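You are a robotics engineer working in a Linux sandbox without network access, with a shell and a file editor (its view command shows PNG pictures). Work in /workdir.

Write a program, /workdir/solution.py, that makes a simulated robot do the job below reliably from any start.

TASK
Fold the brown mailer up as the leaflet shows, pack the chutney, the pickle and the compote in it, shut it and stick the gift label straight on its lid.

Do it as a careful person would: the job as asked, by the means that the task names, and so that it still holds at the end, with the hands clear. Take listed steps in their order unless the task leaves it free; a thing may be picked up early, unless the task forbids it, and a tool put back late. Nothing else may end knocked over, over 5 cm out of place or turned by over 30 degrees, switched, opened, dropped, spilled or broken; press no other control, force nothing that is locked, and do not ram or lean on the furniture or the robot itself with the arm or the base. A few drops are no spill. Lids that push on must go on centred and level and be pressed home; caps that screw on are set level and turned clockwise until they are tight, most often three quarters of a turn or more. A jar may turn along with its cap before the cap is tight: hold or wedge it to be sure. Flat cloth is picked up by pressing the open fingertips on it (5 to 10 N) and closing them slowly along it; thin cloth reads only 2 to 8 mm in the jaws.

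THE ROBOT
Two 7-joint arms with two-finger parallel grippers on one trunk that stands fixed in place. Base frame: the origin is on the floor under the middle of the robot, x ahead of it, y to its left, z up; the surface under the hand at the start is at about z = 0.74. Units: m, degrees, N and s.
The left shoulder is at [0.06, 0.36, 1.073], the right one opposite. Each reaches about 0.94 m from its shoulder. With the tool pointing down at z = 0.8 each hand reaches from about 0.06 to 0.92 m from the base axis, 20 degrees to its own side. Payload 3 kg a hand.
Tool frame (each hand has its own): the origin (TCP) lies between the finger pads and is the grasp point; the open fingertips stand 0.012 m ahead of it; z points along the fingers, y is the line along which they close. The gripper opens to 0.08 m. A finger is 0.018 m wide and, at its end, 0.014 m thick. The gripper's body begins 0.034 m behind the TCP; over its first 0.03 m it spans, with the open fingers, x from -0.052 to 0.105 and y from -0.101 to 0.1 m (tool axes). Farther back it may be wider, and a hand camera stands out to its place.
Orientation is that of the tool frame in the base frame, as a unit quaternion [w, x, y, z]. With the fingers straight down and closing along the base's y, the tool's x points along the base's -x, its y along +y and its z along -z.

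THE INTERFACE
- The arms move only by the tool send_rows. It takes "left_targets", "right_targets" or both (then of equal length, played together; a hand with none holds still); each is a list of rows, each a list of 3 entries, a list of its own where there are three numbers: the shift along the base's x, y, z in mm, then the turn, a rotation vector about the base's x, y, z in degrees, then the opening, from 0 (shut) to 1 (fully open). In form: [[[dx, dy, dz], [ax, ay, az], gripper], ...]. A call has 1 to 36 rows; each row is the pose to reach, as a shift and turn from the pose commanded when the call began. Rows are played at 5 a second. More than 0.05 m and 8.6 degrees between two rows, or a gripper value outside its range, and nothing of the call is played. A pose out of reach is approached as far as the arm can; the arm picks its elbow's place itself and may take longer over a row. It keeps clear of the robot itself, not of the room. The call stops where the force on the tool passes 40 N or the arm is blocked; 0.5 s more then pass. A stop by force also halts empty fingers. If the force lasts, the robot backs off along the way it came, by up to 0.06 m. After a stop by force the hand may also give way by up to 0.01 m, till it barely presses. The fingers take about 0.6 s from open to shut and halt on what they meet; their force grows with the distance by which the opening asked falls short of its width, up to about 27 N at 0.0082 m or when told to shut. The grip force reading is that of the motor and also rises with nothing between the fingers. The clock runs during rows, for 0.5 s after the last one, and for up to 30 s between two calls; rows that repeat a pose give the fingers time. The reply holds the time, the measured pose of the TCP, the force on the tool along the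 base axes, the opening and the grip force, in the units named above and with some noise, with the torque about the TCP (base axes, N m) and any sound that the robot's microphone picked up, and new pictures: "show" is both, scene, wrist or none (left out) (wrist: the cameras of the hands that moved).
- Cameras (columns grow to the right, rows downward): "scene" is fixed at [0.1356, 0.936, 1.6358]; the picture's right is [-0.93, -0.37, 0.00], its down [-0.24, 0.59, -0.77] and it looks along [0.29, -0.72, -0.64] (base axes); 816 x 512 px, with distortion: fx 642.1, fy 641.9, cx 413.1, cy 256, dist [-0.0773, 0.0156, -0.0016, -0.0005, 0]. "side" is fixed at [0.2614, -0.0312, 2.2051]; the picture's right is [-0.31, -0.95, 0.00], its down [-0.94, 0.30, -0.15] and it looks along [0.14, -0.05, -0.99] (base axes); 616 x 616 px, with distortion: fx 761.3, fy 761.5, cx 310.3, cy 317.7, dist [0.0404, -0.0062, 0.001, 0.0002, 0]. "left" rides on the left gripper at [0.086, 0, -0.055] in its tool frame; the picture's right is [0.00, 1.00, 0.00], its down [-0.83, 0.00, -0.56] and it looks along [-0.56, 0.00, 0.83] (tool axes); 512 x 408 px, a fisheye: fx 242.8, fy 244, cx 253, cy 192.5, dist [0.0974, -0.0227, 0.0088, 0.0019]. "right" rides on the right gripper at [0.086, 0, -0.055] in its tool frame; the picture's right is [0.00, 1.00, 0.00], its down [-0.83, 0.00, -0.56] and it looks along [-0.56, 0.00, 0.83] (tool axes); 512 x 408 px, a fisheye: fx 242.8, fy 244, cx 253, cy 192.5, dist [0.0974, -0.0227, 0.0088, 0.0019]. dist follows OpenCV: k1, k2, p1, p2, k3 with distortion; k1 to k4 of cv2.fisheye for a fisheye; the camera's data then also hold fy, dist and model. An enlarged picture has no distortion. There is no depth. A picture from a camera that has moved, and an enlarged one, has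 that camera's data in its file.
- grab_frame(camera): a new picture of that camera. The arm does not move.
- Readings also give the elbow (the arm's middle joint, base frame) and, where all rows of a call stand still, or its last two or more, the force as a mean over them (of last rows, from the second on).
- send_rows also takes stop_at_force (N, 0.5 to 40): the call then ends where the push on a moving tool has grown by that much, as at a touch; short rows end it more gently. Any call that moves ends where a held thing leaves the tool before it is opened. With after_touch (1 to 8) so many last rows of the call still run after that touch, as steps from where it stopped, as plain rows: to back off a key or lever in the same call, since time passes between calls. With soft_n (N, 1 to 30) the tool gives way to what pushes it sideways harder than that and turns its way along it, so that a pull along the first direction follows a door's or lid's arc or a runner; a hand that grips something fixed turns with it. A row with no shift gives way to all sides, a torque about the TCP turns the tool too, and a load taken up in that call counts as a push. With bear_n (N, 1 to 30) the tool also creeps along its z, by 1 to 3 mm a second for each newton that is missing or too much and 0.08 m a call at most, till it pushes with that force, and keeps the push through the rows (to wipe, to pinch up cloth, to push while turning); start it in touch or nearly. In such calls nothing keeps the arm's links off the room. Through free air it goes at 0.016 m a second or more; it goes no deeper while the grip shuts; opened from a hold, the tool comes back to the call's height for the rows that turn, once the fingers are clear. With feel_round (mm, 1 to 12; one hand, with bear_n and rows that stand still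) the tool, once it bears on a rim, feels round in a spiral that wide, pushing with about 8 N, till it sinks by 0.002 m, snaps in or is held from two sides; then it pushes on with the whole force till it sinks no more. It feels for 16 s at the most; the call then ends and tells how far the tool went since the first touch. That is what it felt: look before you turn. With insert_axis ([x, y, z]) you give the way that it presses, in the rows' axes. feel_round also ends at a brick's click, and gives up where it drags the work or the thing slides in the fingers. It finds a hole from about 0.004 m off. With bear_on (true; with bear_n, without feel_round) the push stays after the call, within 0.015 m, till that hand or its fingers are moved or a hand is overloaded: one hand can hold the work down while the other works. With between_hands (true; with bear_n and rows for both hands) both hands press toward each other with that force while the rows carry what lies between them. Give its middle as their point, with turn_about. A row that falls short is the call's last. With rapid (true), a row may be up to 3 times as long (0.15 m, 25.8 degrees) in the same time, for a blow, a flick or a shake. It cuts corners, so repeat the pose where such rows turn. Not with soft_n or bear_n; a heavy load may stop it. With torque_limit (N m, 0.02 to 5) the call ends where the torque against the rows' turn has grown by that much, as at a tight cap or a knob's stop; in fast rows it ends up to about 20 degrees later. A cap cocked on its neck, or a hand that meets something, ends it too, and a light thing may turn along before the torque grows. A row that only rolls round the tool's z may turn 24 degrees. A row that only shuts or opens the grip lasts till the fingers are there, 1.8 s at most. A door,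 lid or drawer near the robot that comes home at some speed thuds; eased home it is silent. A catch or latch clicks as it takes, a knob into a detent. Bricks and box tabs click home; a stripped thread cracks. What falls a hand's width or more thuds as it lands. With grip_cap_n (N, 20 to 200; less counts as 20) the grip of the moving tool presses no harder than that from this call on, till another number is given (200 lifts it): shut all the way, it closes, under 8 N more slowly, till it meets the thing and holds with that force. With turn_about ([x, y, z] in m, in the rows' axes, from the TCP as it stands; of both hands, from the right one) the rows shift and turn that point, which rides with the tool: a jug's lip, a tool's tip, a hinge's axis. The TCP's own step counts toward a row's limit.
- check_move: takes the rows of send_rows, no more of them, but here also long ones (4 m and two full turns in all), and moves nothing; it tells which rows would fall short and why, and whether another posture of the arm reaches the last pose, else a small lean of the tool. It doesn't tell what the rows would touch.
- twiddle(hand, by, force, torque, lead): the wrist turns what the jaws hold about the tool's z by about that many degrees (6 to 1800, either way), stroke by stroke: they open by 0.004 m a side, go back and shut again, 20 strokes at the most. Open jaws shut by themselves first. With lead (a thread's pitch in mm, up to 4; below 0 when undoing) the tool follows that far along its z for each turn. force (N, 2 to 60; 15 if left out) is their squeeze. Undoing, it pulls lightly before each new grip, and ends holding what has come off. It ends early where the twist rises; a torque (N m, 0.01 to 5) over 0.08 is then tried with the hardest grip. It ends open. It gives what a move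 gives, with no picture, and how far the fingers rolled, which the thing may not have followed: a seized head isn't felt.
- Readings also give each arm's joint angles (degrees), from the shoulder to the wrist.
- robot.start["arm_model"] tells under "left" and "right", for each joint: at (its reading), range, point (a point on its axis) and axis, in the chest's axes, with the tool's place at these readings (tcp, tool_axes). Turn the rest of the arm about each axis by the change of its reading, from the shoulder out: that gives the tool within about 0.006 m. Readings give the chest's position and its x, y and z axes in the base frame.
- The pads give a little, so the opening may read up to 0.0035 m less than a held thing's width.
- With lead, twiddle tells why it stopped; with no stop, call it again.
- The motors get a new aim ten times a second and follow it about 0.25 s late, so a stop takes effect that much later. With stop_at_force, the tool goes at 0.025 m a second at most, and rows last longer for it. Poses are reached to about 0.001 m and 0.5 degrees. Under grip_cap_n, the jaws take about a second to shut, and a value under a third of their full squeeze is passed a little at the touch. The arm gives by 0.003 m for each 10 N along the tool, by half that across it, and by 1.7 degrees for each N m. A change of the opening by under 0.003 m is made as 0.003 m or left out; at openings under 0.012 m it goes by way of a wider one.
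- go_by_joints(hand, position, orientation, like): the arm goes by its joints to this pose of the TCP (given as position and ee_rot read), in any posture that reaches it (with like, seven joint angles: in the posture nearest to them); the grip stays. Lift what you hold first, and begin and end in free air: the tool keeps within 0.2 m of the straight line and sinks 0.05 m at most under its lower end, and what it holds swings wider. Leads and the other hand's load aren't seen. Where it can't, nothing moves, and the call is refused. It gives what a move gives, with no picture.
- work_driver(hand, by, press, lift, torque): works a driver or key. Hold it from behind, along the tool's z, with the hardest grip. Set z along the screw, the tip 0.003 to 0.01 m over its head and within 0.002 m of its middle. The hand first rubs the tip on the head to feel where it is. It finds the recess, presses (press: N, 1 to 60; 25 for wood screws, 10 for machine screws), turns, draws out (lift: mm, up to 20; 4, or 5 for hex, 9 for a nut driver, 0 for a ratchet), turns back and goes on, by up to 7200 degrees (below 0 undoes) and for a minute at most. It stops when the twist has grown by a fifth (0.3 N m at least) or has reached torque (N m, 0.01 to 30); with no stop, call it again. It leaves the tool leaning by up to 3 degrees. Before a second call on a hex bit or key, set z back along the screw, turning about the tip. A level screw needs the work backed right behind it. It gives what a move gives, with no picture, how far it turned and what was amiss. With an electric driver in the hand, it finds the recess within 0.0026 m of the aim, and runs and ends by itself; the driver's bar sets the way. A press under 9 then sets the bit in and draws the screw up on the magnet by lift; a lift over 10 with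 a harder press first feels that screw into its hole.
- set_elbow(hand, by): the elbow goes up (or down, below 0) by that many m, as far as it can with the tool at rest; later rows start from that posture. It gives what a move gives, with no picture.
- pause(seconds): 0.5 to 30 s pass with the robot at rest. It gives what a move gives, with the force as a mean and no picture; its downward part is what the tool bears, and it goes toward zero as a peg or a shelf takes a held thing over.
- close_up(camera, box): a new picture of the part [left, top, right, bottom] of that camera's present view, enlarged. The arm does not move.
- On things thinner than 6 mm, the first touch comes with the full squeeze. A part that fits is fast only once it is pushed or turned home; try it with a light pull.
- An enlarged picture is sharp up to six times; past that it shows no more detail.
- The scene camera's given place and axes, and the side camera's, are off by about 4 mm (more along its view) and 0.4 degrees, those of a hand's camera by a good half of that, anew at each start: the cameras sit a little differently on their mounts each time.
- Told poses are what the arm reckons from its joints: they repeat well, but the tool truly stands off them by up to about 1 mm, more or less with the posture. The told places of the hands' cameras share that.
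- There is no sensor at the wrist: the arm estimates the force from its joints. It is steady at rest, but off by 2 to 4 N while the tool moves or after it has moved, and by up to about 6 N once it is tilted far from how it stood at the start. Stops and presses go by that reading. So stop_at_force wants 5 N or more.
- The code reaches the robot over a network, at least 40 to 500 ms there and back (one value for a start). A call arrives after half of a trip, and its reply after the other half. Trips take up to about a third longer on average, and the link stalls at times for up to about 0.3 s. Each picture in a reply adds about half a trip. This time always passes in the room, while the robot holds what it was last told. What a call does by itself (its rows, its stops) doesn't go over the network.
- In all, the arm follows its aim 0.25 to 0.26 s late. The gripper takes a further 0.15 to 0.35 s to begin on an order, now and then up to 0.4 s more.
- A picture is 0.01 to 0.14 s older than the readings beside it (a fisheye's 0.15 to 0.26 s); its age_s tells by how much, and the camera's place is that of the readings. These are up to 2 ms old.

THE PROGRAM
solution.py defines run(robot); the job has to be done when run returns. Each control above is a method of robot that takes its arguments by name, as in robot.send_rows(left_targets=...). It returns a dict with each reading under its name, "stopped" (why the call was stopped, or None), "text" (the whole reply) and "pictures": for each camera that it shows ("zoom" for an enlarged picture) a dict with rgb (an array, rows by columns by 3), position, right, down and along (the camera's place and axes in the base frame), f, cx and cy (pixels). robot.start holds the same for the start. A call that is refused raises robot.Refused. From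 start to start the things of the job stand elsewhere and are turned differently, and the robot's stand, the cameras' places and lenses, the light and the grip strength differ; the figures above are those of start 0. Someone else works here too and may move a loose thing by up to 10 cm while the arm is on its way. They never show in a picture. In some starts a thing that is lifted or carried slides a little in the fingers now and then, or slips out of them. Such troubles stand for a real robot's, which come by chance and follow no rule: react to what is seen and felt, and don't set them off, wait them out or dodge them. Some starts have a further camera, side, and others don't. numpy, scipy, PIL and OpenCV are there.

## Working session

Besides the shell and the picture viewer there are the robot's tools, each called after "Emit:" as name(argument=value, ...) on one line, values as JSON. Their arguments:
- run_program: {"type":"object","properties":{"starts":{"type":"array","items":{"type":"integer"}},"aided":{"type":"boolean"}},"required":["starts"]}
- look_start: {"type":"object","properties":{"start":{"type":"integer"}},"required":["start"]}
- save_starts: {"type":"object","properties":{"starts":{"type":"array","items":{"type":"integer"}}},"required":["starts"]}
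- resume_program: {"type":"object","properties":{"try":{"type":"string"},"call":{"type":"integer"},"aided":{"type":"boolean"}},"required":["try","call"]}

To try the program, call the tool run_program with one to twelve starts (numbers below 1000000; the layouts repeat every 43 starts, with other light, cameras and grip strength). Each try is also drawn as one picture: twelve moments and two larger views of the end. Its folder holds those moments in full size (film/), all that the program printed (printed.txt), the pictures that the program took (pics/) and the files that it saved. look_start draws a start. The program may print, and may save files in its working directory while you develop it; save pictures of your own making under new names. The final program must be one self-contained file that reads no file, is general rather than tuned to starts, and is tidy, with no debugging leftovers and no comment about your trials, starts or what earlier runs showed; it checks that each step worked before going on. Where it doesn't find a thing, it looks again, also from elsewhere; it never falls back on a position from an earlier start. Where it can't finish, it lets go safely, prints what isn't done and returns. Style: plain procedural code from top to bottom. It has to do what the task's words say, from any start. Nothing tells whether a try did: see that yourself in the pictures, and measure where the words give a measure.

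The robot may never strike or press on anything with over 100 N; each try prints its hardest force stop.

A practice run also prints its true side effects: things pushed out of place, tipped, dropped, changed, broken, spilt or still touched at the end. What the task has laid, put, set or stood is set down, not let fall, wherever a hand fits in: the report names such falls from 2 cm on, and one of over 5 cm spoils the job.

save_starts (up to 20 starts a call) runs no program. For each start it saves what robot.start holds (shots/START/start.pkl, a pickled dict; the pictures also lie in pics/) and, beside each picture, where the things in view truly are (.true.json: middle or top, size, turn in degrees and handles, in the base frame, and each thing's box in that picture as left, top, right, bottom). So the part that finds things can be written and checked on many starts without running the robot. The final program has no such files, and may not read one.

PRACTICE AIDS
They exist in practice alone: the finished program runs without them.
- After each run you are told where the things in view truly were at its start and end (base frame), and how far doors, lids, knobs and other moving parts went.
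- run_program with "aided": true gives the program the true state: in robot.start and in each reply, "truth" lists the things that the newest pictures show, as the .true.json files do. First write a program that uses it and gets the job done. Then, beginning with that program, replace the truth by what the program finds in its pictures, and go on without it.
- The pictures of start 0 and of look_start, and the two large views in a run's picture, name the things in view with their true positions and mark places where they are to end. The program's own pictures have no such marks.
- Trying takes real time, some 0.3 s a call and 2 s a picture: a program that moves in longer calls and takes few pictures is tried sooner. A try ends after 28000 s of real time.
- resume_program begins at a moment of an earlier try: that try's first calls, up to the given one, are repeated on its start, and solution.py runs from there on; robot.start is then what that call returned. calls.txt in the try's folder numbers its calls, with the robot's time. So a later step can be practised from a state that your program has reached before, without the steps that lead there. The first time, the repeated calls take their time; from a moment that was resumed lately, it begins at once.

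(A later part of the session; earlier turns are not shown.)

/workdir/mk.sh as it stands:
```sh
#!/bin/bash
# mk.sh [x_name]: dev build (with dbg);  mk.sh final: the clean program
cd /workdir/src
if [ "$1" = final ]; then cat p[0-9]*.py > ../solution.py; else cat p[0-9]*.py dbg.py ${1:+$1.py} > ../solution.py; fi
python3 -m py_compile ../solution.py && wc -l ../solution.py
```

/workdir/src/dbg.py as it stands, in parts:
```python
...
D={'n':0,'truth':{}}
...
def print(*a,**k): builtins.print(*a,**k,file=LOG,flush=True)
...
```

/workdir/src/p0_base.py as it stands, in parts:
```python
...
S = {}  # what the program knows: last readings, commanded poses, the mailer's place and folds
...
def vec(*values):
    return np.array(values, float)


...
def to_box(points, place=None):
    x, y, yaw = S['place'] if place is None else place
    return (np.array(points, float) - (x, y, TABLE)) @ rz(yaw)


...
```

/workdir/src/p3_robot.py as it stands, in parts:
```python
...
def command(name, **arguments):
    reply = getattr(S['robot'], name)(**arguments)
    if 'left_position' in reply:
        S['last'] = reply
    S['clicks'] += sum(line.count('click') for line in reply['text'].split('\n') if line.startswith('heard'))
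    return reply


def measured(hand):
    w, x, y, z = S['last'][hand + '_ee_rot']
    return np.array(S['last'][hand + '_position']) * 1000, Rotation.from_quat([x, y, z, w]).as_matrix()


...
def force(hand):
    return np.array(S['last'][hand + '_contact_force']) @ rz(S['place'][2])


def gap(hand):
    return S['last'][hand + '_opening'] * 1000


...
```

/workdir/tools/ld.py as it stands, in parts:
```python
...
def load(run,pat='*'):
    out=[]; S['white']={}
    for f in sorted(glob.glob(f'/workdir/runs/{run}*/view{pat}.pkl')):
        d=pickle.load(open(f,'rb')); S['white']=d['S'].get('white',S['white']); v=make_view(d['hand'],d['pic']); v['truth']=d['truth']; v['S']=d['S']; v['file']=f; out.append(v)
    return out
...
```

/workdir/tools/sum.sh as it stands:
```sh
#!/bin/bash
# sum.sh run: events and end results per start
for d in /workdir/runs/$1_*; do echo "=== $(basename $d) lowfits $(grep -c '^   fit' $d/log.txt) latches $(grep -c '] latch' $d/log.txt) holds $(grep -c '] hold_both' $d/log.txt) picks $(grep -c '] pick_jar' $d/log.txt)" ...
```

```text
truly, parts that move: brown mailer right back ear turns from 90 (shut) to 0 (open) degrees: 0 at the start, 0 to 172 on the way, 89.6 at the end; brown mailer right outer wall turns from 90 (shut) to 0 (open) degrees: 0 at the start, 0 to 90.4 on the way, 89.6 at the end; brown mailer back wall turns from 90 (shut) to 0 (open) degrees: -0 at the start, -0 to 92 on the way, 90.6 at the end; brown mailer right wall top turns from 90 (shut) to 0 (open) degrees: 0 at the start, -0.3 to 89.1 on the way, 85.8 at the end; brown mailer right inner wall turns from 90 (shut) to 0 (open) degrees: 0 at the start, 0 to 140.1 on the way, 93.6 at the end; brown mailer right lid wing turns from 90 (shut) to 0 (open) degrees: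 0 at the start, -11.2 to 172 on the way, 99.6 at the end; brown mailer lid turns from 90 (shut) to 0 (open) degrees: -0 at the start, -1.5 to 91.5 on the way, 91.5 at the end; brown mailer right front ear turns from 90 (shut) to 0 (open) degrees: -0 at the start, -0 to 172 on the way, 89.6 at the end
DONE

start 231: the program ran to its end; ended at 978 s after 525 calls; force stops 1, the hardest at 40 N; side effects: none; picture: runs/120_start231/film.png
truly, at the start (base frame, m): brown mailer middle [0.378, -0.093, 0.741], turned -101.0 degrees; chutney middle [0.329, 0.218, 0.762], turned 101.0 degrees; brown mailer inside top [0.382, -0.094, 0.743], turned -101.0 degrees; pickle middle [0.525, 0.09, 0.762], turned 108.0 degrees; compote middle [0.624, 0.234, 0.762], turned -99.0 degrees; gift label middle [0.658, -0.447, 0.815], turned -75.0 degrees; brown mailer right lid wing middle [0.553, -0.251, 0.741], turned to 0.0 degrees (shut 90.0, open 0.0); brown mailer tuck flap middle [0.669, -0.147, 0.741], turned to -0.0 degrees (shut 90.0, open 0.0); brown mailer lid middle [0.575, -0.13, 0.741], turned to -0.0 degrees (shut 90.0, open 0.0); label feeder middle [0.683, -0.44, 0.777], turned -75.0 degrees; brown mailer right back ear middle [0.451, -0.244, 0.741], turned to 0.0 degrees (shut 90.0, open 0.0); leaflet middle [0.842, -0.052, 0.873], turned -82.0 degrees; brown mailer left inner wall middle [0.417, 0.121, 0.741], turned to 0.0 degrees (shut 90.0, open 0.0); brown mailer back wall middle [0.477, -0.112, 0.741], turned to -0.0 degrees (shut 90.0, open 0.0); brown mailer left back ear middle [0.5, 0.021, 0.741], turned to 0.0 degrees (shut 90.0, open 0.0); brown mailer left wall top middle [0.411, 0.085, 0.741], turned to 0.0 degrees (shut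 90.0, open 0.0)
truly, at the end (base frame, m): gift label middle [0.459, -0.029, 0.81], turned -92.0 degrees; brown mailer lid middle [0.462, -0.012, 0.808], turned to 91.5 degrees (shut 90.0, open 0.0); brown mailer back wall middle [0.528, -0.013, 0.776], turned to 90.5 degrees (shut 90.0, open 0.0); brown mailer left wall top middle [0.464, 0.094, 0.811], turned to 86.0 degrees (shut 90.0, open 0.0); brown mailer right wall top middle [0.459, -0.117, 0.811], turned to 86.8 degrees (shut 90.0, open 0.0); brown mailer left lid wing middle [0.464, 0.084, 0.782], turned to 94.1 degrees (shut 90.0, open 0.0); brown mailer right lid wing middle [0.46, -0.109, 0.782], turned to 89.2 degrees (shut 90.0, open 0.0); brown mailer tuck flap middle [0.398, -0.01, 0.775], turned to 88.1 degrees (shut 90.0, open 0.0); brown mailer front wall middle [0.395, -0.01, 0.776], turned to 89.4 degrees (shut 90.0, open 0.0); brown mailer left inner wall middle [0.464, 0.09, 0.777], turned to 93.4 degrees (shut 90.0, open 0.0); brown mailer right inner wall middle [0.459, -0.113, 0.777], turned to 92.6 degrees (shut 90.0, open 0.0); brown mailer left outer wall middle [0.464, 0.097, 0.776], turned to 89.6 degrees (shut 90.0, open 0.0); brown mailer right outer wall middle [0.459, -0.12, 0.776], turned to 89.6 degrees (shut 90.0, open 0.0); brown mailer left front ear middle [0.427, 0.094, 0.775], turned to 89.6 degrees (shut 90.0, open 0.0); brown mailer right front ear middle [0.422, -0.116, 0.775], turned to 89.6 degrees (shut 90.0, open 0.0); leaflet middle [0.842, -0.052, 0.873], turned -82.0 degrees
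truly, parts that move: brown mailer right lid wing turns from 90 (shut) to 0 (open) degrees: 0 at the start, -4 to 172 on the way, 89.2 at the end; brown mailer tuck flap turns from 90 (shut) to 0 (open) degrees: -0 at the start, -0.4 to 117.3 on the way, 88.1 at the end; brown mailer lid turns from 90 (shut) to 0 (open) degrees: -0 at the start, -1.2 to 91.5 on the way, 91.5 at the end; brown mailer right back ear turns from 90 (shut) to 0 (open) degrees: 0 at the start, 0 to 172 on the way, 89.6 at the end; brown mailer left inner wall turns from 90 (shut) to 0 (open) degrees: 0 at the start, 0 to 139.6 on the way, 93.4 at the end; brown mailer back wall turns from 90 (shut) to 0 (open) degrees: -0 at the start, -0 to 91.9 on the way, 90.5 at the end; brown mailer left back ear turns from 90 (shut) to 0 (open) degrees: 0 at the start, 0 to 172 on the way, 89.6 at the end; brown mailer left wall top turns from 90 (shut) to 0 (open) degrees: 0 at the start, -0.3 to 89.4 on the way, 86 at the end
DONE
```

```bash
cd /workdir; tools/sum.sh 120; for s in 251 257; do echo; sed -n '/STAGE 8/,$p' runs/120_start$s/log.txt | cut -c1-250 | grep -v '^  File\|^    [a-z]*(' ; done
```

```text
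=== 120_start228 lowfits 0 latches 2 holds 1 picks 6
 STOP 421 row 13 (left): LEFT  -> bend_tuck_flap True 
 chut[28. 1. 25.] pick[-25. 55. 25.] comp[-23. -33. 25.]  gift[ -1. -20. 70.]t2 yaw0 z[68. 72.]
=== 120_start231 lowfits 4 latches 2 holds 1 picks 6
 STOP 316 row 5 (left): at 40 N   -> observe ['right']  STOP 444 row 1 (left): LEFT  STOP 445 row 1 (left): LEFT  STOP 446 row 3 (left): LEFT  STOP 447 row 2 (left): LEFT  STOP 448 row 2 (left): LEFT  STOP 449 row 2 (left): LEFT  STOP 451 row 1 (left): LEFT  -> straighten_wing |  STOP 454 row 1 (left): LEFT  -> lower_lid | 
 chut[28. 0. 25.] pick[-24. 54. 25.] comp[-24. -33. 25.]  gift[ -2. -18. 70.]t2 yaw-1 z[68. 72.]
=== 120_start234 lowfits 4 latches 2 holds 1 picks 6

 chut[28. -1. 25.] pick[-25. 52. 25.] comp[-25. -34. 25.]  gift[ -1. -17. 70.]t2 yaw-0 z[68. 72.]
=== 120_start241 lowfits 1 latches 2 holds 1 picks 5
 STOP 415 row 3 (left): LEFT  -> release_wing right 
 chut[29. 1. 25.] pick[-25. 53. 25.] comp[-22. -34. 25.]  gift[ -6. -21. 70.]t2 yaw-0 z[67. 72.]
=== 120_start247 lowfits 4 latches 2 holds 1 picks 6
 STOP 331 row 7 (right): LEFT  -> observe ['right']  STOP 462 row 2 (left): LEFT  -> release_wing right 
 chut[27. -1. 25.] pick[-26. 52. 25.] comp[-25. -34. 25.]  gift[ 8. -22. 70.]t2 yaw-1 z[68. 72.]
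=== 120_start250 lowfits 0 latches 2 holds 1 picks 6

 chut[27. 0. 25.] pick[-26. 54. 25.] comp[-26. -34. 25.]  gift[ -4. -21. 70.]t2 yaw-1 z[67. 72.]
=== 120_start251 lowfits 0 latches 2 holds 1 picks 6
 STOP 254 row 7 (left): LEFT  -> observe ['left']  STOP 424 row 13 (left): LEFT  -> bend_tuck_flap True  raise RuntimeError('the label is not on its feeder') RuntimeError: the label is not on its feeder  -> end | 
 chut[28. 0. 25.] pick[-25. 54. 25.] comp[-25. -34. 25.]  gift[ -3. -329. 311.]t19 yaw88 z[296. 326.]
=== 120_start252 lowfits 19 latches 2 holds 1 picks 6
 STOP 336 row 5 (left): at 40 N   -> observe ['right'] 
 chut[25. 0. 25.] pick[-26. 53. 25.] comp[-24. -34. 25.]  gift[ -0. -21. 70.]t2 yaw-1 z[68. 72.]
=== 120_start253 lowfits 0 latches 2 holds 1 picks 6
 STOP 322 row 5 (left): at 40 N   -> observe ['right']  STOP 450 row 6 (left): LEFT  -> straighten_wing | 
 chut[27. 1. 25.] pick[-25. 54. 25.] comp[-23. -33. 25.]  gift[ 4. -22. 70.]t2 yaw-0 z[68. 72.]
=== 120_start254 lowfits 7 latches 2 holds 1 picks 8
 SHORT 290 right hand row 7 (row 7: the arm would meet the other arm; short by 0.004 m and 0.0 degrees)  -> raise_side_wall right  SHORT 292 right hand row 1 (row 1: the arm would meet the other arm; short by 0.014 m and 0.0 degrees)  -> observe ['right']  STOP 312 row 5 (left): at 40 N   -> observe ['right']  STOP 374 row 6 (left): LEFT  -> carry_jar pickle  STOP 411 row 1 (left): LEFT  -> carry_jar compote 
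 chut[27. 1. 25.] pick[-25. 55. 25.] comp[-24. -32. 25.]  gift[ -1. -21. 70.]t2 yaw-0 z[68. 72.]
=== 120_start256 lowfits 12 latches 2 holds 1 picks 6
 STOP 328 row 5 (left): at 40 N   -> observe ['right'] 
 chut[25. 1. 25.] pick[-23. 55. 25.] comp[-24. -32. 25.]  gift[ -3. -20. 70.]t2 yaw-0 z[68. 72.]
=== 120_start257 lowfits 2 latches 2 holds 1 picks 6
 STOP 422 row 13 (left): LEFT  STOP 423 row 1 (left): LEFT  -> bend_tuck_flap True  STOP 432 row 8 (left): LEFT  -> lower_lid |  raise RuntimeError('the label is not on its feeder') RuntimeError: the label is not on its feeder  -> end | 
 chut[29. -0. 25.] pick[-24. 52. 25.] comp[-25. -34. 25.]  gift[ 9. -380. 277.]t90 yaw5 z[215. 338.]

== STAGE 8 stick_label after call 439
[447 771s] spot_label  | [-0.5  0.3 -0.3] lr=90/87 li=90/93 lw=90/94 | F [-2.  0.  0.] [-1.  0. -2.] sw [-6, -15] gift[ 204. -373.   75.] yaw-24 z[74. 76.]
[451 782s] choose_swing [] 0 | [-0.5  0.3 -0.3] lr=90/87 li=90/93 lw=90/94 | F [ 1. -1. -2.] [-1.  1.  0.] sw [-6, 44]
[454 784s] label_drift 3.2886411908204223 | [-0.4  0.5 -0.1] lr=90/87 li=90/93 lw=90/94 | F [ 0. -1. -0.] [-1.  1. -2.] sw [-6, 42] gift[ 205. -373.   75.] yaw-23 z[74. 76.]
[462 800s] label_drift nan | [-0.5  0.3 -0.3] lr=90/87 li=90/93 lw=90/94 | F [ 1.  0. -0.] [-0.  0. -2.] sw [-6, 43] gift[ 248. -393.  218.]t4 yaw-24 z[213. 224.]
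[462 800s] peel_label True | [-0.5  0.3 -0.3] lr=90/87 li=90/93 lw=90/94 | F [ 1.  0. -0.] [-0.  0. -2.] sw [-6, 43] gift[ 248. -393.  218.]t4 yaw-24 z[213. 224.]
[465 805s] observe ['left'] 423 0.99 | [ 0.1  0.5 -0.3] lr=90/87 rw=90/96 | F [ 1. -0. -0.] [-0.  1. -2.] sw [-6, 32]
[470 816s] lay_label  | [ 0.4  0.4 -0.5] lr=90/87 rw=90/96 | F [ 1. -1. -0.] [-1.  1. -1.] sw [-6, 31] gift[-39. -40. 184.]t7 yaw-2 z[173. 196.]
[477 829s] observe ['left'] 308 0.98 | [ 0.3  0.  -0.5] lr=90/87 li=90/93 lw=90/94 rw=90/96 | F [-1. -1. -0.] [ 0.  0. -2.] sw [13, 18]
[479 830s] label_on_lid  | [ 0.3  0.  -0.5] lr=90/87 li=90/93 lw=90/94 rw=90/96 | F [-1. -1. -0.] [ 0.  0. -2.] sw [13, 18] gift[  -3. -329.  311.]t19 yaw88 z[296. 326.]
Traceback (most recent call last):
RuntimeError: the label is not on its feeder

[507 860s] end | [ 0.1  0.1 -0.3] lr=90/87 li=90/93 lw=90/94 | F [-1. -1. -1.] [-0.  0. -2.] sw [-17, -9]

== STAGE 8 stick_label after call 439
[447 909s] spot_label  | [-0.6 -0.2 -0.1] lr=90/87 li=90/93 lw=90/95 | F [ 0. -1.  2.] [0. 1. 0.] sw [-8, -19] gift[ 215. -378.   75.] yaw-29 z[74. 76.]
[451 920s] choose_swing [] 0 | [-0.6 -0.2 -0.1] lr=90/87 li=90/93 lw=90/95 | F [ 0. -1. -0.] [ 0.  1. -1.] sw [-8, 51]
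[454 924s] label_drift 1.758240144420826 | [-0.3 -0.   0.1] lr=90/87 li=90/93 lw=90/95 | F [-0. -1.  0.] [0. 1. 1.] sw [-8, 49] gift[ 216. -377.   75.] yaw-29 z[74. 76.]
[462 937s] label_drift nan | [-0.6 -0.2 -0.1] lr=90/87 li=90/93 lw=90/95 | F [ 1. -1.  0.] [-0.  1.  0.] sw [-8, 49] gift[ 236. -390.  176.]t65 yaw-29 z[125. 227.]
[462 937s] peel_label True | [-0.6 -0.2 -0.1] lr=90/87 li=90/93 lw=90/95 | F [ 1. -1.  0.] [-0.  1.  0.] sw [-8, 49] gift[ 236. -390.  176.]t65 yaw-29 z[125. 227.]
[465 943s] observe ['left'] 424 0.98 | [-0.6 -0.2 -0.1] lr=90/87 rw=90/102 | F [ 0. -1.  1.] [-0.  1.  1.] sw [-8, 41]
[470 956s] lay_label  | [ 1.7 -0.2 -0.2] lr=90/87 rw=90/102 | F [ 0. -0.  2.] [2. 2. 0.] sw [-8, 40] gift[-61. -41. 137.]t55 yaw-0 z[ 90. 183.]
[477 973s] observe ['left'] 309 0.99 | [ 0.1 -1.1 -0.2] lr=90/87 li=90/93 lw=90/95 rw=90/102 | F [1. 0. 1.] [ 0.  1. -1.] sw [15, 18]
[479 975s] label_on_lid  | [ 0.1 -1.1 -0.2] lr=90/87 li=90/93 lw=90/95 rw=90/102 | F [1. 0. 1.] [ 0.  1. -1.] sw [15, 18] gift[   9. -380.  277.]t90 yaw5 z[215. 338.]
Traceback (most recent call last):
RuntimeError: the label is not on its feeder

[507 1012s] end | [ 0.1 -1.1 -0.2] lr=90/87 li=90/93 lw=90/95 | F [-0. -1.  2.] [-0.  2. -1.] sw [-21, -5]
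```

```bash
cd /workdir && for d in runs/120_* runs/119_*; do echo "$(basename $d) $(grep -E '\] (choose_swing|peel_label|lay_label|spot_label)' $d/log.txt | sed -E 's/^\[[0-9]+ [0-9]+s\] //; s/\|.*sw \[[^]]*\]//; s/  */ /g' | tr '\n' ';')"; done; ls runs/120_start251/pics | tail -22 | tr '\n' ' '
```

```text
120_start228 spot_label gift[ 204. -380. 75.] yaw-31 z[74. 76.];choose_swing [] 0 ;peel_label True gift[ 226. -393. 177.]t65 yaw-30 z[126. 229.];lay_label gift[ -1. -21. 70.]t2 yaw-0 z[68. 72.];
120_start231 spot_label gift[ 204. -432. 75.] yaw16 z[74. 76.];choose_swing [] 0 ;peel_label True gift[ 229. -426. 178.]t65 yaw16 z[127. 229.];lay_label gift[ -3. -18. 70.]t2 yaw-1 z[68. 72.];
120_start234 spot_label gift[ 274. -349. 75.] yaw7 z[74. 76.];choose_swing [] 20 ;peel_label True gift[ 297. -346. 178.]t66 yaw6 z[127. 230.];lay_label gift[ -1. -18. 70.]t2 yaw-0 z[68. 72.];
120_start241 spot_label gift[ 238. -337. 75.] yaw10 z[74. 76.];choose_swing [] -15 ;peel_label True gift[ 260. -333. 181.]t65 yaw10 z[130. 232.];lay_label gift[ -6. -20. 70.]t3 yaw-0 z[68. 72.];
120_start247 spot_label gift[ 140. -330. 75.] yaw-10 z[74. 76.];choose_swing [] 0 ;peel_label True gift[ 168. -336. 170.]t65 yaw-10 z[119. 221.];lay_label gift[ 7. -22. 71.]t2 yaw-1 z[69. 72.];
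120_start250 spot_label gift[ 181. -481. 75.] yaw-32 z[74. 76.];choose_swing [] 0 ;peel_label True gift[ 199. -492. 178.]t65 yaw-32 z[127. 230.];lay_label gift[ -5. -21. 71.]t1 yaw-1 z[69. 72.];
120_start251 spot_label gift[ 204. -373. 75.] yaw-24 z[74. 76.];choose_swing [] 0 ;peel_label True gift[ 248. -393. 218.]t4 yaw-24 z[213. 224.];lay_label gift[-39. -40. 184.]t7 yaw-2 z[173. 196.];
120_start252 spot_label gift[ -10. -453. 75.] yaw31 z[74. 76.];choose_swing [] 20 ;peel_label True gift[ 10. -440. 177.]t66 yaw31 z[125. 228.];lay_label gift[ -1. -20. 70.]t2 yaw-1 z[68. 72.];
120_start253 spot_label gift[ 138. -385. 75.] yaw7 z[74. 76.];choose_swing [] -15 ;peel_label True gift[ 165. -382. 172.]t65 yaw7 z[121. 223.];lay_label gift[ 4. -22. 70.]t2 yaw-0 z[68. 72.];
120_start254 spot_label gift[ 143. -335. 75.] yaw39 z[74. 76.];choose_swing [] 0 ;peel_label True gift[ 162. -320. 177.]t66 yaw39 z[125. 228.];lay_label gift[ -2. -20. 70.]t4 yaw-0 z[68. 73.];
120_start256 spot_label gift[ 331. -531. 75.] yaw-36 z[74. 76.];choose_swing [] 0 ;peel_label True gift[ 350. -546. 176.]t65 yaw-35 z[125. 227.];lay_label gift[ -3. -20. 70.]t2 yaw-0 z[68. 72.];
120_start257 spot_label gift[ 215. -378. 75.] yaw-29 z[74. 76.];choose_swing [] 0 ;peel_label True gift[ 236. -390. 176.]t65 yaw-29 z[125. 227.];lay_label gift[-61. -41. 137.]t55 yaw-0 z[ 90. 183.];
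119_start181 spot_label gift[ 148. -346. 75.] yaw-17 z[74. 76.];choose_swing [] 0 ;peel_label True gift[ 175. -354. 170.]t65 yaw-16 z[119. 221.];lay_label gift[ 2. -21. 70.]t2 yaw-1 z[68. 72.];
119_start184 spot_label gift[ 132. -477. 75.] yaw14 z[74. 76.];choose_swing [] 0 ;peel_label True gift[ 156. -471. 177.]t65 yaw14 z[126. 228.];lay_label gift[ -5. -21. 70.]t2 yaw-0 z[68. 72.];
119_start186 spot_label gift[ 51. -333. 75.] yaw-34 z[74. 76.];choose_swing [] 0 ;peel_label True gift[ 72. -346. 177.]t65 yaw-34 z[126. 228.];lay_label gift[ -6. -19. 70.]t2 yaw-0 z[68. 72.];
119_start188 spot_label gift[ 204. -419. 75.] yaw16 z[74. 76.];choose_swing [] 0 ;peel_label True gift[ 229. -413. 177.]t65 yaw16 z[126. 228.];lay_label gift[ -5. -20. 70.]t2 yaw-0 z[68. 72.];
119_start194 spot_label gift[ 58. -427. 75.] yaw39 z[74. 76.];choose_swing [] 0 ;peel_label True gift[ 77. -410. 177.]t66 yaw40 z[126. 228.];lay_label gift[ -6. -19. 70.]t4 yaw-1 z[67. 72.];
119_start200 spot_label gift[ 195. -384. 75.] yaw-41 z[74. 76.];choose_swing [] 0 ;peel_label True gift[ 215. -400. 177.]t65 yaw-41 z[126. 228.];lay_label gift[ -4. -20. 70.]t3 yaw0 z[68. 73.];
119_start201 spot_label gift[ 261. -397. 75.] yaw-16 z[74. 76.];choose_swing [] -15 ;peel_label True gift[ 282. -403. 181.]t65 yaw-16 z[130. 232.];lay_label gift[-10. -20. 70.]t2 yaw0 z[69. 72.];
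119_start202 spot_label gift[ 229. -479. 75.] yaw-26 z[74. 76.];choose_swing [] 0 ;peel_label True gift[ 252. -491. 175.]t65 yaw-26 z[124. 226.];lay_label gift[ -3. -20. 70.]t2 yaw-0 z[69. 72.];
119_start203 spot_label gift[ -50. -455. 75.] yaw-9 z[74. 76.];choose_swing [] 35 ;peel_label True gift[ -23. -458. 171.]t66 yaw-8 z[119. 223.];lay_label gift[ -2. -21. 70.]t2 yaw0 z[68. 72.];
119_start204 spot_label gift[ 145. -272. 75.] yaw-10 z[74. 76.];choose_swing [] 0 ;peel_label True gift[ 173. -277. 170.]t66 yaw-10 z[118. 221.];lay_label gift[ 1. -22. 70.]t2 yaw-1 z[68. 72.];
119_start205 spot_label gift[ 11. -370. 75.] yaw26 z[74. 76.];choose_swing [] 0 ;peel_label True gift[ 34. -358. 175.]t65 yaw26 z[124. 226.];lay_label gift[ -5. -20. 70.]t2 yaw0 z[68. 72.];
119_start206 spot_label gift[ 159. -452. 75.] yaw-39 z[74. 76.];choose_swing [] 0 ;peel_label True gift[ 181. -469. 170.]t65 yaw-39 z[119. 221.];lay_label gift[ -2. -22. 70.]t1 yaw-1 z[68. 72.];
517_left.json 517_left.png 530_left.json 530_left.png 532_left.json 532_left.png 536_right.json 536_right.png 539_right.json 539_right.png 542_right.json 542_right.png 546_right.json 546_right.png 549_right.json 549_right.png 552_right.json 552_right.png 560_scene.json 560_scene.png 561_side.json 561_side.png 
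```

```bash
cd /workdir && cat > /tmp/m.py <<'E'
import pickle,glob,cv2,numpy as np,sys
ims=[]
for run,ns in (('120_start251',(454,462,465,477)),('120_start257',(454,462,465,477)),('120_start228',None)):
    fs=sorted(glob.glob(f'runs/{run}/view*.pkl'))
    if ns is None:
        import re
        log=open(f'runs/{run}/log.txt').read().split('STAGE 8')[1]
        a=[int(x) for x in re.findall(r'\[(\d+) \d+s\] (?:label_drift|observe)',log)][:4]; ns=a
    row=[]
    for n in ns:
        f=[f for f in fs if int(f[-8:-5])==n][0]
        row.append(pickle.load(open(f,'rb'))['pic']['rgb'][:,:,::-1])
    ims.append(np.hstack(row))
cv2.imwrite('/tmp/m.png',np.vstack(ims))
E
python3 /tmp/m.py
```

```text
(no output)
```

View /tmp/m.png

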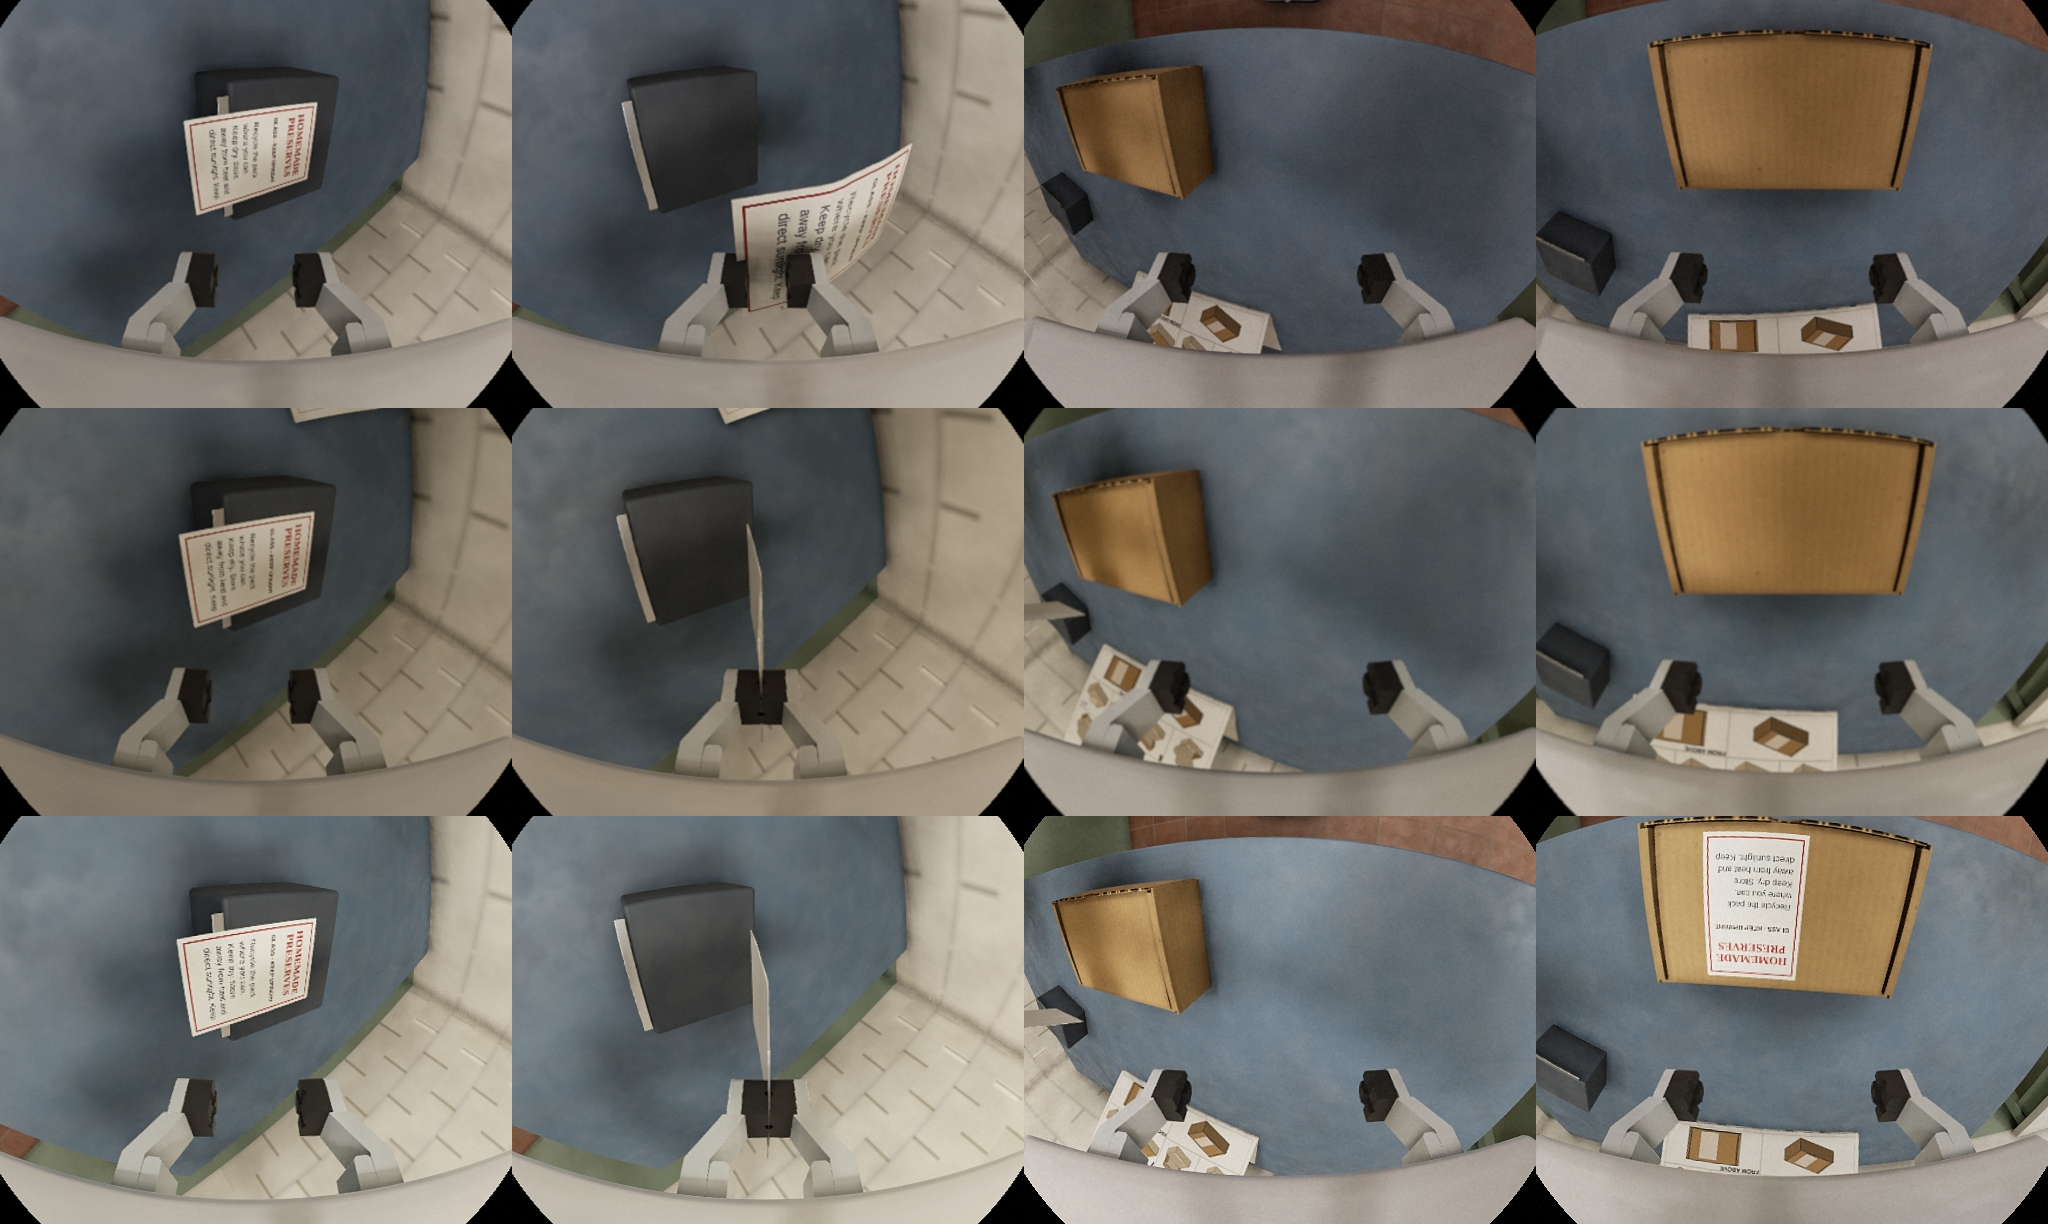

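```bash
cd /workdir && cat src/x_label.py; cat > src/x_label.py <<'E'
def lab():
    t=D['truth'].get('gift label')
    if not t: return '-'
    c=np.array(t['centre'])*1000
    return f"lab{to_box(c,S['label']).round()} box{to_box(c).round()} t{t.get('tilt')} z{(np.array(t['foot_top_z'])*1000-740).round()}"
_mb3=move_both
def move_both(paths,*a,**k):
    r=_mb3(paths,*a,**k)
    if D.get('lab') and 'right' in paths:
        p,R=measured('right'); tip=p+R@vec(0,0,12)
        pic=command('grab_frame',camera='right')['pictures']['right']['rgb']; D['k']=D.get('k',0)+1
        cv2.imwrite(f"lab{D['k']:02d}.png",pic[:,:,::-1])
        print('   ',D['k'],'tip',(to_box(tip,S['label'])+(57,0,-75)).round(1),to_box(tip).round(1),'g%.1f'%gap('right'),'F',force('right').round(),'grip',S['last']['right_grasp_force'],lab())
    return r
_pl=peel_label
def peel_label(s):
    D['lab']=1; print('S.label',S['label'],D['truth'].get('gift label')); return _pl(s)
_wr=withdraw_right
def withdraw_right():
    D['lab']=0; _wr()
E
./mk.sh x_label
```

```text
LAB={0: [458, -481, -4.0], 1: [705, -357, 18.0], 2: [435, -367, 20.0], 3: [698, -330, 9.0], 4: [663, -473, 33.0], 5: [602, -409, -32.0], 6: [535, -333, 29.0], 7: [484, -500, 19.0], 8: [663, -291, -32.0], 9: [633, -328, -11.0], 10: [600, -333, 10.0], 11: [608, -358, -21.0], 12: [583, -459, 14.0], 13: [683, -342, -29.0], 14: [509, -304, -34.0], 15: [626, -436, -36.0], 16: [658, -447, 15.0], 17: [649, -197, 34.0], 18: [603, -486, 18.0], 19: [763, -293, 12.0], 20: [500, -280, 8.0], 21: [690, -319, 0.0], 22: [519, -395, 39.0], 23: [693, -358, -32.0], 24: [578, -420, 26.0], 25: [558, -470, 19.0], 26: [711, -304, 12.0], 27: [705, -345, -25.0], 28: [673, -348, -39.0], 29: [757, -349, -12.0], 30: [710, -456, -25.0], 31: [422, -424, -8.0], 32: [604,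 -302, -10.0], 33: [487, -341, 27.0], 34: [643, -432, -35.0], 35: [661, -456, -29.0], 36: [678, -351, -22.0], 37: [436, -425, 30.0], 38: [594, -354, 7.0], 39: [600, -307, 39.0], 40: [516, -438, -21.0], 41: [829, -473, -35.0], 42: [705, -343, -25.0]}
def run(robot):
    restore_at(robot,'113_start148',448)
    withdraw_right(); hover('left', pose_at((0, 260, 170), rx(-20)@DOWN, 80)); keep=S['place'],S['label']; S['place']=vec(465,30,0)
    for k in (31,0,2,37,20,33,10,38,9,40,21,26,41,14,32,11):
        S['label']=vec(*LAB[k]); withdraw_right(); n=D['n']
        try: s=choose_swing(); print('LAY',k,S['label'],s,D['n']-n,np.round(S['last']['right_joint angles']),elbows()[1])
        except RuntimeError: print('LAY',k,'NONE')
    S['place'],S['label']=keep
    stick_label()
1753 ../solution.py
```

Emit:
resume_program(try="120_start257", call=439, aided=true)

```text
start 257: the program ran to its end; ended at 1015 s after 77 calls; force stops 0; side effects: none; picture: runs/121_start257/film.png
truly, at the start (base frame, m): brown mailer middle [0.456, -0.021, 0.741], turned -107.0 degrees; chutney middle [0.355, 0.18, 0.762], turned -75.0 degrees; brown mailer inside top [0.46, -0.022, 0.743], turned -107.0 degrees; pickle middle [0.477, 0.326, 0.762], turned -30.0 degrees; compote middle [0.605, 0.324, 0.762], turned -82.0 degrees; gift label middle [0.705, -0.343, 0.815], turned -115.0 degrees; brown mailer left inner wall middle [0.519, 0.188, 0.741], turned to 0.0 degrees (shut 90.0, open 0.0); brown mailer left wall top middle [0.508, 0.152, 0.741], turned to 0.0 degrees (shut 90.0, open 0.0); brown mailer left outer wall middle [0.497, 0.116, 0.741], turned to 0.0 degrees (shut 90.0, open 0.0); brown mailer right lid wing middle [0.613, -0.197, 0.741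], turned to 0.0 degrees (shut 90.0, open 0.0); brown mailer left front ear middle [0.399, 0.137, 0.741], turned to -0.0 degrees (shut 90.0, open 0.0); brown mailer right back ear middle [0.512, -0.179, 0.741], turned to 0.0 degrees (shut 90.0, open 0.0); brown mailer lid middle [0.648, -0.079, 0.741], turned to -0.0 degrees (shut 90.0, open 0.0); brown mailer left back ear middle [0.59, 0.079, 0.741], turned to 0.0 degrees (shut 90.0, open 0.0); label feeder middle [0.728, -0.354, 0.777], turned -115.0 degrees; brown mailer tuck flap middle [0.74, -0.106, 0.741], turned to -0.0 degrees (shut 90.0, open 0.0)
truly, at the end (base frame, m): gift label middle [0.461, -0.002, 0.81], turned -87.0 degrees; brown mailer lid middle [0.462, 0.018, 0.808], turned to 91.5 degrees (shut 90.0, open 0.0); brown mailer back wall middle [0.528, 0.022, 0.776], turned to 90.6 degrees (shut 90.0, open 0.0); brown mailer right wall top middle [0.468, -0.087, 0.811], turned to 87.6 degrees (shut 90.0, open 0.0); brown mailer left wall top middle [0.455, 0.123, 0.811], turned to 86.8 degrees (shut 90.0, open 0.0); brown mailer right lid wing middle [0.468, -0.073, 0.783], turned to 101.9 degrees (shut 90.0, open 0.0); brown mailer left lid wing middle [0.457, 0.113, 0.782], turned to 94.7 degrees (shut 90.0, open 0.0); brown mailer tuck flap middle [0.398, 0.014, 0.775], turned to 88.1 degrees (shut 90.0, open 0.0); brown mailer front wall middle [0.395, 0.014, 0.776], turned to 89.4 degrees (shut 90.0, open 0.0); brown mailer right inner wall middle [0.468, -0.083, 0.777], turned to 91.8 degrees (shut 90.0, open 0.0); brown mailer left inner wall middle [0.456, 0.119, 0.777], turned to 92.6 degrees (shut 90.0, open 0.0); brown mailer right outer wall middle [0.468, -0.09, 0.776], turned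 to 89.6 degrees (shut 90.0, open 0.0); brown mailer left outer wall middle [0.455, 0.126, 0.776], turned to 89.6 degrees (shut 90.0, open 0.0); brown mailer right front ear middle [0.431, -0.089, 0.775], turned to 89.6 degrees (shut 90.0, open 0.0); brown mailer left front ear middle [0.419, 0.121, 0.775], turned to 89.6 degrees (shut 90.0, open 0.0); label feeder middle [0.728, -0.354, 0.777], turned -116.0 degrees
truly, parts that move: brown mailer left inner wall turns from 90 (shut) to 0 (open) degrees: 0 at the start, 0 to 140.7 on the way, 92.6 at the end; brown mailer left wall top turns from 90 (shut) to 0 (open) degrees: 0 at the start, -0.2 to 88.6 on the way, 86.8 at the end; brown mailer left outer wall turns from 90 (shut) to 0 (open) degrees: 0 at the start, 0 to 90.4 on the way, 89.6 at the end; brown mailer right lid wing turns from 90 (shut) to 0 (open) degrees: 0 at the start, -5.9 to 172 on the way, 101.9 at the end; brown mailer left front ear turns from 90 (shut) to 0 (open) degrees: -0 at the start, -0 to 172 on the way, 89.6 at the end; brown mailer right back ear turns from 90 (shut) to 0 (open) degrees: 0 at the start, 0 to 172 on the way, 89.6 at the end; brown mailer lid turns from 90 (shut) to 0 (open) degrees: -0 at the start, -0.9 to 91.5 on the way, 91.5 at the end; brown mailer left back ear turns from 90 (shut) to 0 (open) degrees: 0 at the start, 0 to 172 on the way, 89.6 at the end
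resume (np.float64(0.5681540550351595), '/workdir/runs/120_start257/stage8.pkl')
DONE
```

Emit:
resume_program(try="120_start251", call=439, aided=true)

```text
start 251: the program ran to its end; ended at 854 s after 77 calls; force stops 0; side effects: none; picture: runs/122_start251/film.png
truly, at the start (base frame, m): brown mailer middle [0.482, -0.032, 0.741], turned -115.0 degrees; chutney middle [0.46, 0.279, 0.762], turned 100.0 degrees; brown mailer inside top [0.486, -0.034, 0.743], turned -115.0 degrees; pickle middle [0.58, 0.298, 0.762], turned 52.0 degrees; compote middle [0.676, 0.214, 0.762], turned -153.0 degrees; gift label middle [0.678, -0.351, 0.815], turned -112.0 degrees; brown mailer right back ear middle [0.516, -0.197, 0.741], turned to 0.0 degrees (shut 90.0, open 0.0); brown mailer right outer wall middle [0.422, -0.162, 0.741], turned to 0.0 degrees (shut 90.0, open 0.0); brown mailer right wall top middle [0.406, -0.197, 0.741], turned to 0.0 degrees (shut 90.0, open 0.0); brown mailer right inner wall middle [0.391, -0.23, 0.741], turned to 0.0 degrees (shut 90.0, open 0.0); brown mailer right lid wing middle [0.614, -0.228, 0.741], turned to 0.0 degrees (shut 90.0, open 0.0); brown mailer back wall middle [0.574, -0.075, 0.741], turned to -0.0 degrees (shut 90.0, open 0.0); brown mailer right front ear middle [0.335, -0.113, 0.741], turned to -0.0 degrees (shut 90.0, open 0.0); brown mailer left front ear middle [0.448, 0.132, 0.741], turned to -0.0 degrees (shut 90.0, open 0.0); brown mailer left inner wall middle [0.573, 0.166, 0.741], turned to 0.0 degrees (shut 90.0, open 0.0); brown mailer lid middle [0.664, -0.116, 0.741], turned to -0.0 degrees (shut 90.0, open 0.0)
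truly, at the end (base frame, m): gift label middle [0.462, -0.003, 0.81], turned -89.0 degrees; brown mailer lid middle [0.462, 0.016, 0.808], turned to 91.5 degrees (shut 90.0, open 0.0); brown mailer back wall middle [0.527, 0.018, 0.776], turned to 90.6 degrees (shut 90.0, open 0.0); brown mailer left wall top middle [0.459, 0.122, 0.811], turned to 86.6 degrees (shut 90.0, open 0.0); brown mailer right wall top middle [0.463, -0.089, 0.811], turned to 88.1 degrees (shut 90.0, open 0.0); brown mailer left lid wing middle [0.46, 0.112, 0.782], turned to 93.6 degrees (shut 90.0, open 0.0); brown mailer right lid wing middle [0.464, -0.078, 0.782], turned to 96.1 degrees (shut 90.0, open 0.0); brown mailer tuck flap middle [0.398, 0.015, 0.775], turned to 88.1 degrees (shut 90.0, open 0.0); brown mailer front wall middle [0.394, 0.015, 0.776], turned to 89.4 degrees (shut 90.0, open 0.0); brown mailer left inner wall middle [0.459, 0.118, 0.777], turned to 92.8 degrees (shut 90.0, open 0.0); brown mailer right inner wall middle [0.463, -0.085, 0.777], turned to 91.3 degrees (shut 90.0, open 0.0); brown mailer left outer wall middle [0.459, 0.125, 0.776], turned to 89.6 degrees (shut 90.0, open 0.0); brown mailer right outer wall middle [0.464, -0.092, 0.776], turned to 89.6 degrees (shut 90.0, open 0.0); brown mailer left front ear middle [0.422, 0.121, 0.775], turned to 89.6 degrees (shut 90.0, open 0.0); brown mailer right front ear middle [0.427, -0.089, 0.775], turned to 89.6 degrees (shut 90.0, open 0.0); label feeder middle [0.702, -0.361, 0.777], turned -112.0 degrees
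truly, parts that move: brown mailer right back ear turns from 90 (shut) to 0 (open) degrees: 0 at the start, 0 to 172 on the way, 89.6 at the end; brown mailer right outer wall turns from 90 (shut) to 0 (open) degrees: 0 at the start, 0 to 90.4 on the way, 89.6 at the end; brown mailer right wall top turns from 90 (shut) to 0 (open) degrees: 0 at the start, -0.3 to 89.5 on the way, 88.1 at the end; brown mailer right inner wall turns from 90 (shut) to 0 (open) degrees: 0 at the start, 0 to 140.2 on the way, 91.3 at the end; brown mailer right lid wing turns from 90 (shut) to 0 (open) degrees: 0 at the start, -6.6 to 172 on the way, 96.1 at the end; brown mailer back wall turns from 90 (shut) to 0 (open) degrees: -0 at the start, -0 to 92 on the way, 90.6 at the end; brown mailer right front ear turns from 90 (shut) to 0 (open) degrees: -0 at the start, -0 to 172 on the way, 89.6 at the end; brown mailer left front ear turns from 90 (shut) to 0 (open) degrees: -0 at the start, -0 to 172 on the way, 89.6 at the end
resume (np.float64(0.7067828935632153), '/workdir/runs/120_start251/stage8.pkl')
DONE
```

```bash
cd /workdir; for d in 121_start257 122_start251; do grep -v '^\[' runs/$d/log.txt | cut -c1-420; done; cat > /tmp/m.py <<'E'
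import cv2,numpy as np,sys
d=sys.argv[1]; ks=list(map(int,sys.argv[2:]))
ims=[cv2.resize(cv2.imread(f'runs/{d}/lab{k:02d}.png')[130:360,130:390],None,fx=1.7,fy=1.7) for k in ks]
while len(ims)%4: ims.append(ims[0]*0)
cv2.imwrite('/tmp/m.png',np.vstack([np.hstack(ims[i:i+4]) for i in range(0,len(ims),4)]))
E
python3 /tmp/m.py 121_start257 2 3 4 5 10 11 12 13
```

```text
== STAGE 8 stick_label after call 439
S.label [ 704.6 -342.3  -25.9] {'name': 'gift label', 'centre': [0.705, -0.343, 0.815], 'size': [0.076, 0.114, 0.0], 'yaw': -115.0, 'tilt': 0, 'foot_top_z': [0.814, 0.816]}
    1 tip [-1.1  0.  90.8] [ 165.2 -347.9  165.8] g34.1 F [0. 1. 0.] grip 0.1 lab[ 1. -0. 75.] box[ 216. -378.   75.] t0 z[74. 76.]
    2 tip [-1.9  0.2  1.8] [ 164.5 -347.3   76.8] g34.1 F [-1.  1.  1.] grip 0.0 lab[ 1. -0. 75.] box[ 216. -378.   75.] t0 z[74. 76.]
    3 tip [21.9 -0.  18.7] [ 185.1 -359.4   93.7] g22.1 F [1. 2. 0.] grip 0.2 lab[ 3. -0. 85.] box[ 218. -379.   85.] t0 z[75. 96.]
    4 tip [21.7  0.2 19.8] [ 185.1 -359.1   94.8] g0.5 F [-1. -1.  5.] grip 24.3 lab[ 6. -1. 90.] box[ 221. -381.   90.] t0 z[ 75. 105.]
    5 tip [32.4 -0.  45.1] [ 194.2 -364.6  120.1] g0.5 F [-1.  1.  0.] grip 23.7 lab[ 15.  -0. 102.] box[ 228. -384.  102.] t28 z[ 75. 130.]
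    6 tip [46.8  0.3 77.7] [ 206.9 -371.5  152.7] g0.5 F [-1.  1.  1.] grip 23.8 lab[ 19.  -1. 119.] box[ 231. -387.  119.] t54 z[ 75. 163.]
    7 tip [ 63.6  -0.  140. ] [ 221.3 -380.1  215. ] g0.5 F [0. 0. 1.] grip 24.5 lab[ 25.   0. 175.] box[ 237. -389.  175.] t65 z[124. 226.]
    8 tip [-302.2  204.8  145.8] [  5.8 -20.5 220.8] g0.5 F [ 0.  1. -0.] grip 23.6 lab[-339.  216.  183.] box[ 29. -21. 183.] t59 z[135. 230.]
    9 tip [-302.9  205.    95.6] [  5.7 -19.7 170.6] g0.5 F [0. 2. 1.] grip 23.8 lab[-340.  215.  132.] box[ 28. -21. 132.] t59 z[ 85. 180.]
    10 tip [-339.5  184.4   13.7] [-36.4 -19.4  88.7] g0.5 F [2. 4. 4.] grip 24.0 lab[-360.  205.   84.] box[  5. -20.  84.] t2 z[69. 98.]
    11 tip [-339.7  184.1   12.8] [-36.7 -19.6  87.8] g14.4 F [0. 1. 2.] grip 0.1 lab[-362.  204.   81.] box[  3. -20.  81.] t2 z[69. 93.]
    12 tip [-369.6  166.9   12.8] [-71.2 -19.7  87.8] g14.4 F [1. 1. 0.] grip 0.1 lab[-368.  200.   70.] box[ -4. -20.  70.] t2 z[68. 72.]
    13 tip [-368.5  144.   102.6] [-81.6 -40.1 177.6] g14.4 F [1. 1. 0.] grip 0.1 lab[-368.  200.   70.] box[ -4. -20.  70.] t2 z[68. 72.]
== STAGE 8 stick_label after call 439
S.label [ 678.5 -350.1  -20.9] {'name': 'gift label', 'centre': [0.678, -0.351, 0.815], 'size': [0.076, 0.114, 0.0], 'yaw': -112.0, 'tilt': 0, 'foot_top_z': [0.814, 0.816]}
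    1 tip [-1.2  0.5 90.7] [ 152.9 -349.5  165.7] g33.5 F [ 0. -0. -1.] grip 0.2 lab[-0. -1. 75.] box[ 206. -373.   75.] t0 z[74. 76.]
    2 tip [-1.2 -0.4  2.1] [ 152.6 -350.3   77.1] g33.5 F [-0.  2. -0.] grip 0.0 lab[-0. -1. 75.] box[ 206. -373.   75.] t0 z[74. 76.]
    3 tip [22.4  0.2 18.3] [ 174.7 -358.7   93.3] g21.6 F [-1.  2. -0.] grip 0.1 lab[ 2. -1. 86.] box[ 208. -374.   86.] t0 z[75. 96.]
    4 tip [22.1 -0.  18.5] [ 174.3 -358.8   93.5] g0.3 F [-1.  1.  1.] grip 40.1 lab[ 5. -1. 90.] box[ 211. -375.   90.] t0 z[ 75. 105.]
    5 tip [33.7  0.4 45.5] [ 185.2 -362.8  120.5] g0.3 F [-1.  1. -2.] grip 40.0 lab[ 14.   0. 103.] box[ 220. -377.  103.] t30 z[ 75. 132.]
    6 tip [47.4  0.5 77.4] [ 197.9 -367.8  152.4] g0.3 F [-1.  2. -2.] grip 39.6 lab[ 17.   0. 119.] box[ 222. -378.  119.] t56 z[ 75. 164.]
    7 tip [ 63.7   0.1 140.4] [ 212.9 -374.4  215.4] g0.3 F [-1.  2. -3.] grip 39.7 lab[ 23.  -1. 177.] box[ 228. -381.  177.] t66 z[125. 228.]
    8 tip [-261.6  249.8  145.9] [  5.7 -20.4 220.9] g0.3 F [-0.  1. -1.] grip 40.2 lab[-298.  258.  184.] box[ 28. -21. 184.] t58 z[137. 232.]
    9 tip [-261.2  251.    95.8] [  6.2 -19.7 170.8] g0.3 F [-1.  1. -1.] grip 40.1 lab[-299.  259.  134.] box[ 27. -20. 134.] t59 z[ 86. 182.]
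    10 tip [-300.8  234.7   12.6] [-36.6 -20.   87.6] g0.3 F [0. 1. 0.] grip 40.3 lab[-321.  249.   84.] box[  3. -21.  84.] t3 z[69. 99.]
    11 tip [-300.7  234.7   12.4] [-36.6 -20.   87.4] g14.3 F [-0.  2.  0.] grip 0.1 lab[-322.  248.   82.] box[  1. -21.  82.] t1 z[70. 94.]
    12 tip [-332.8  221.7   12.3] [-71.2 -19.9  87.3] g14.3 F [ 0.  0. -2.] grip 0.0 lab[-327.  247.   70.] box[ -4. -21.  70.] t2 z[68. 72.]
    13 tip [-335.   199.   102.1] [-81.8 -40.1 177.1] g14.3 F [-0.  1. -3.] grip 0.1 lab[-327.  247.   70.] box[ -4. -21.  70.] t2 z[68. 72.]
```

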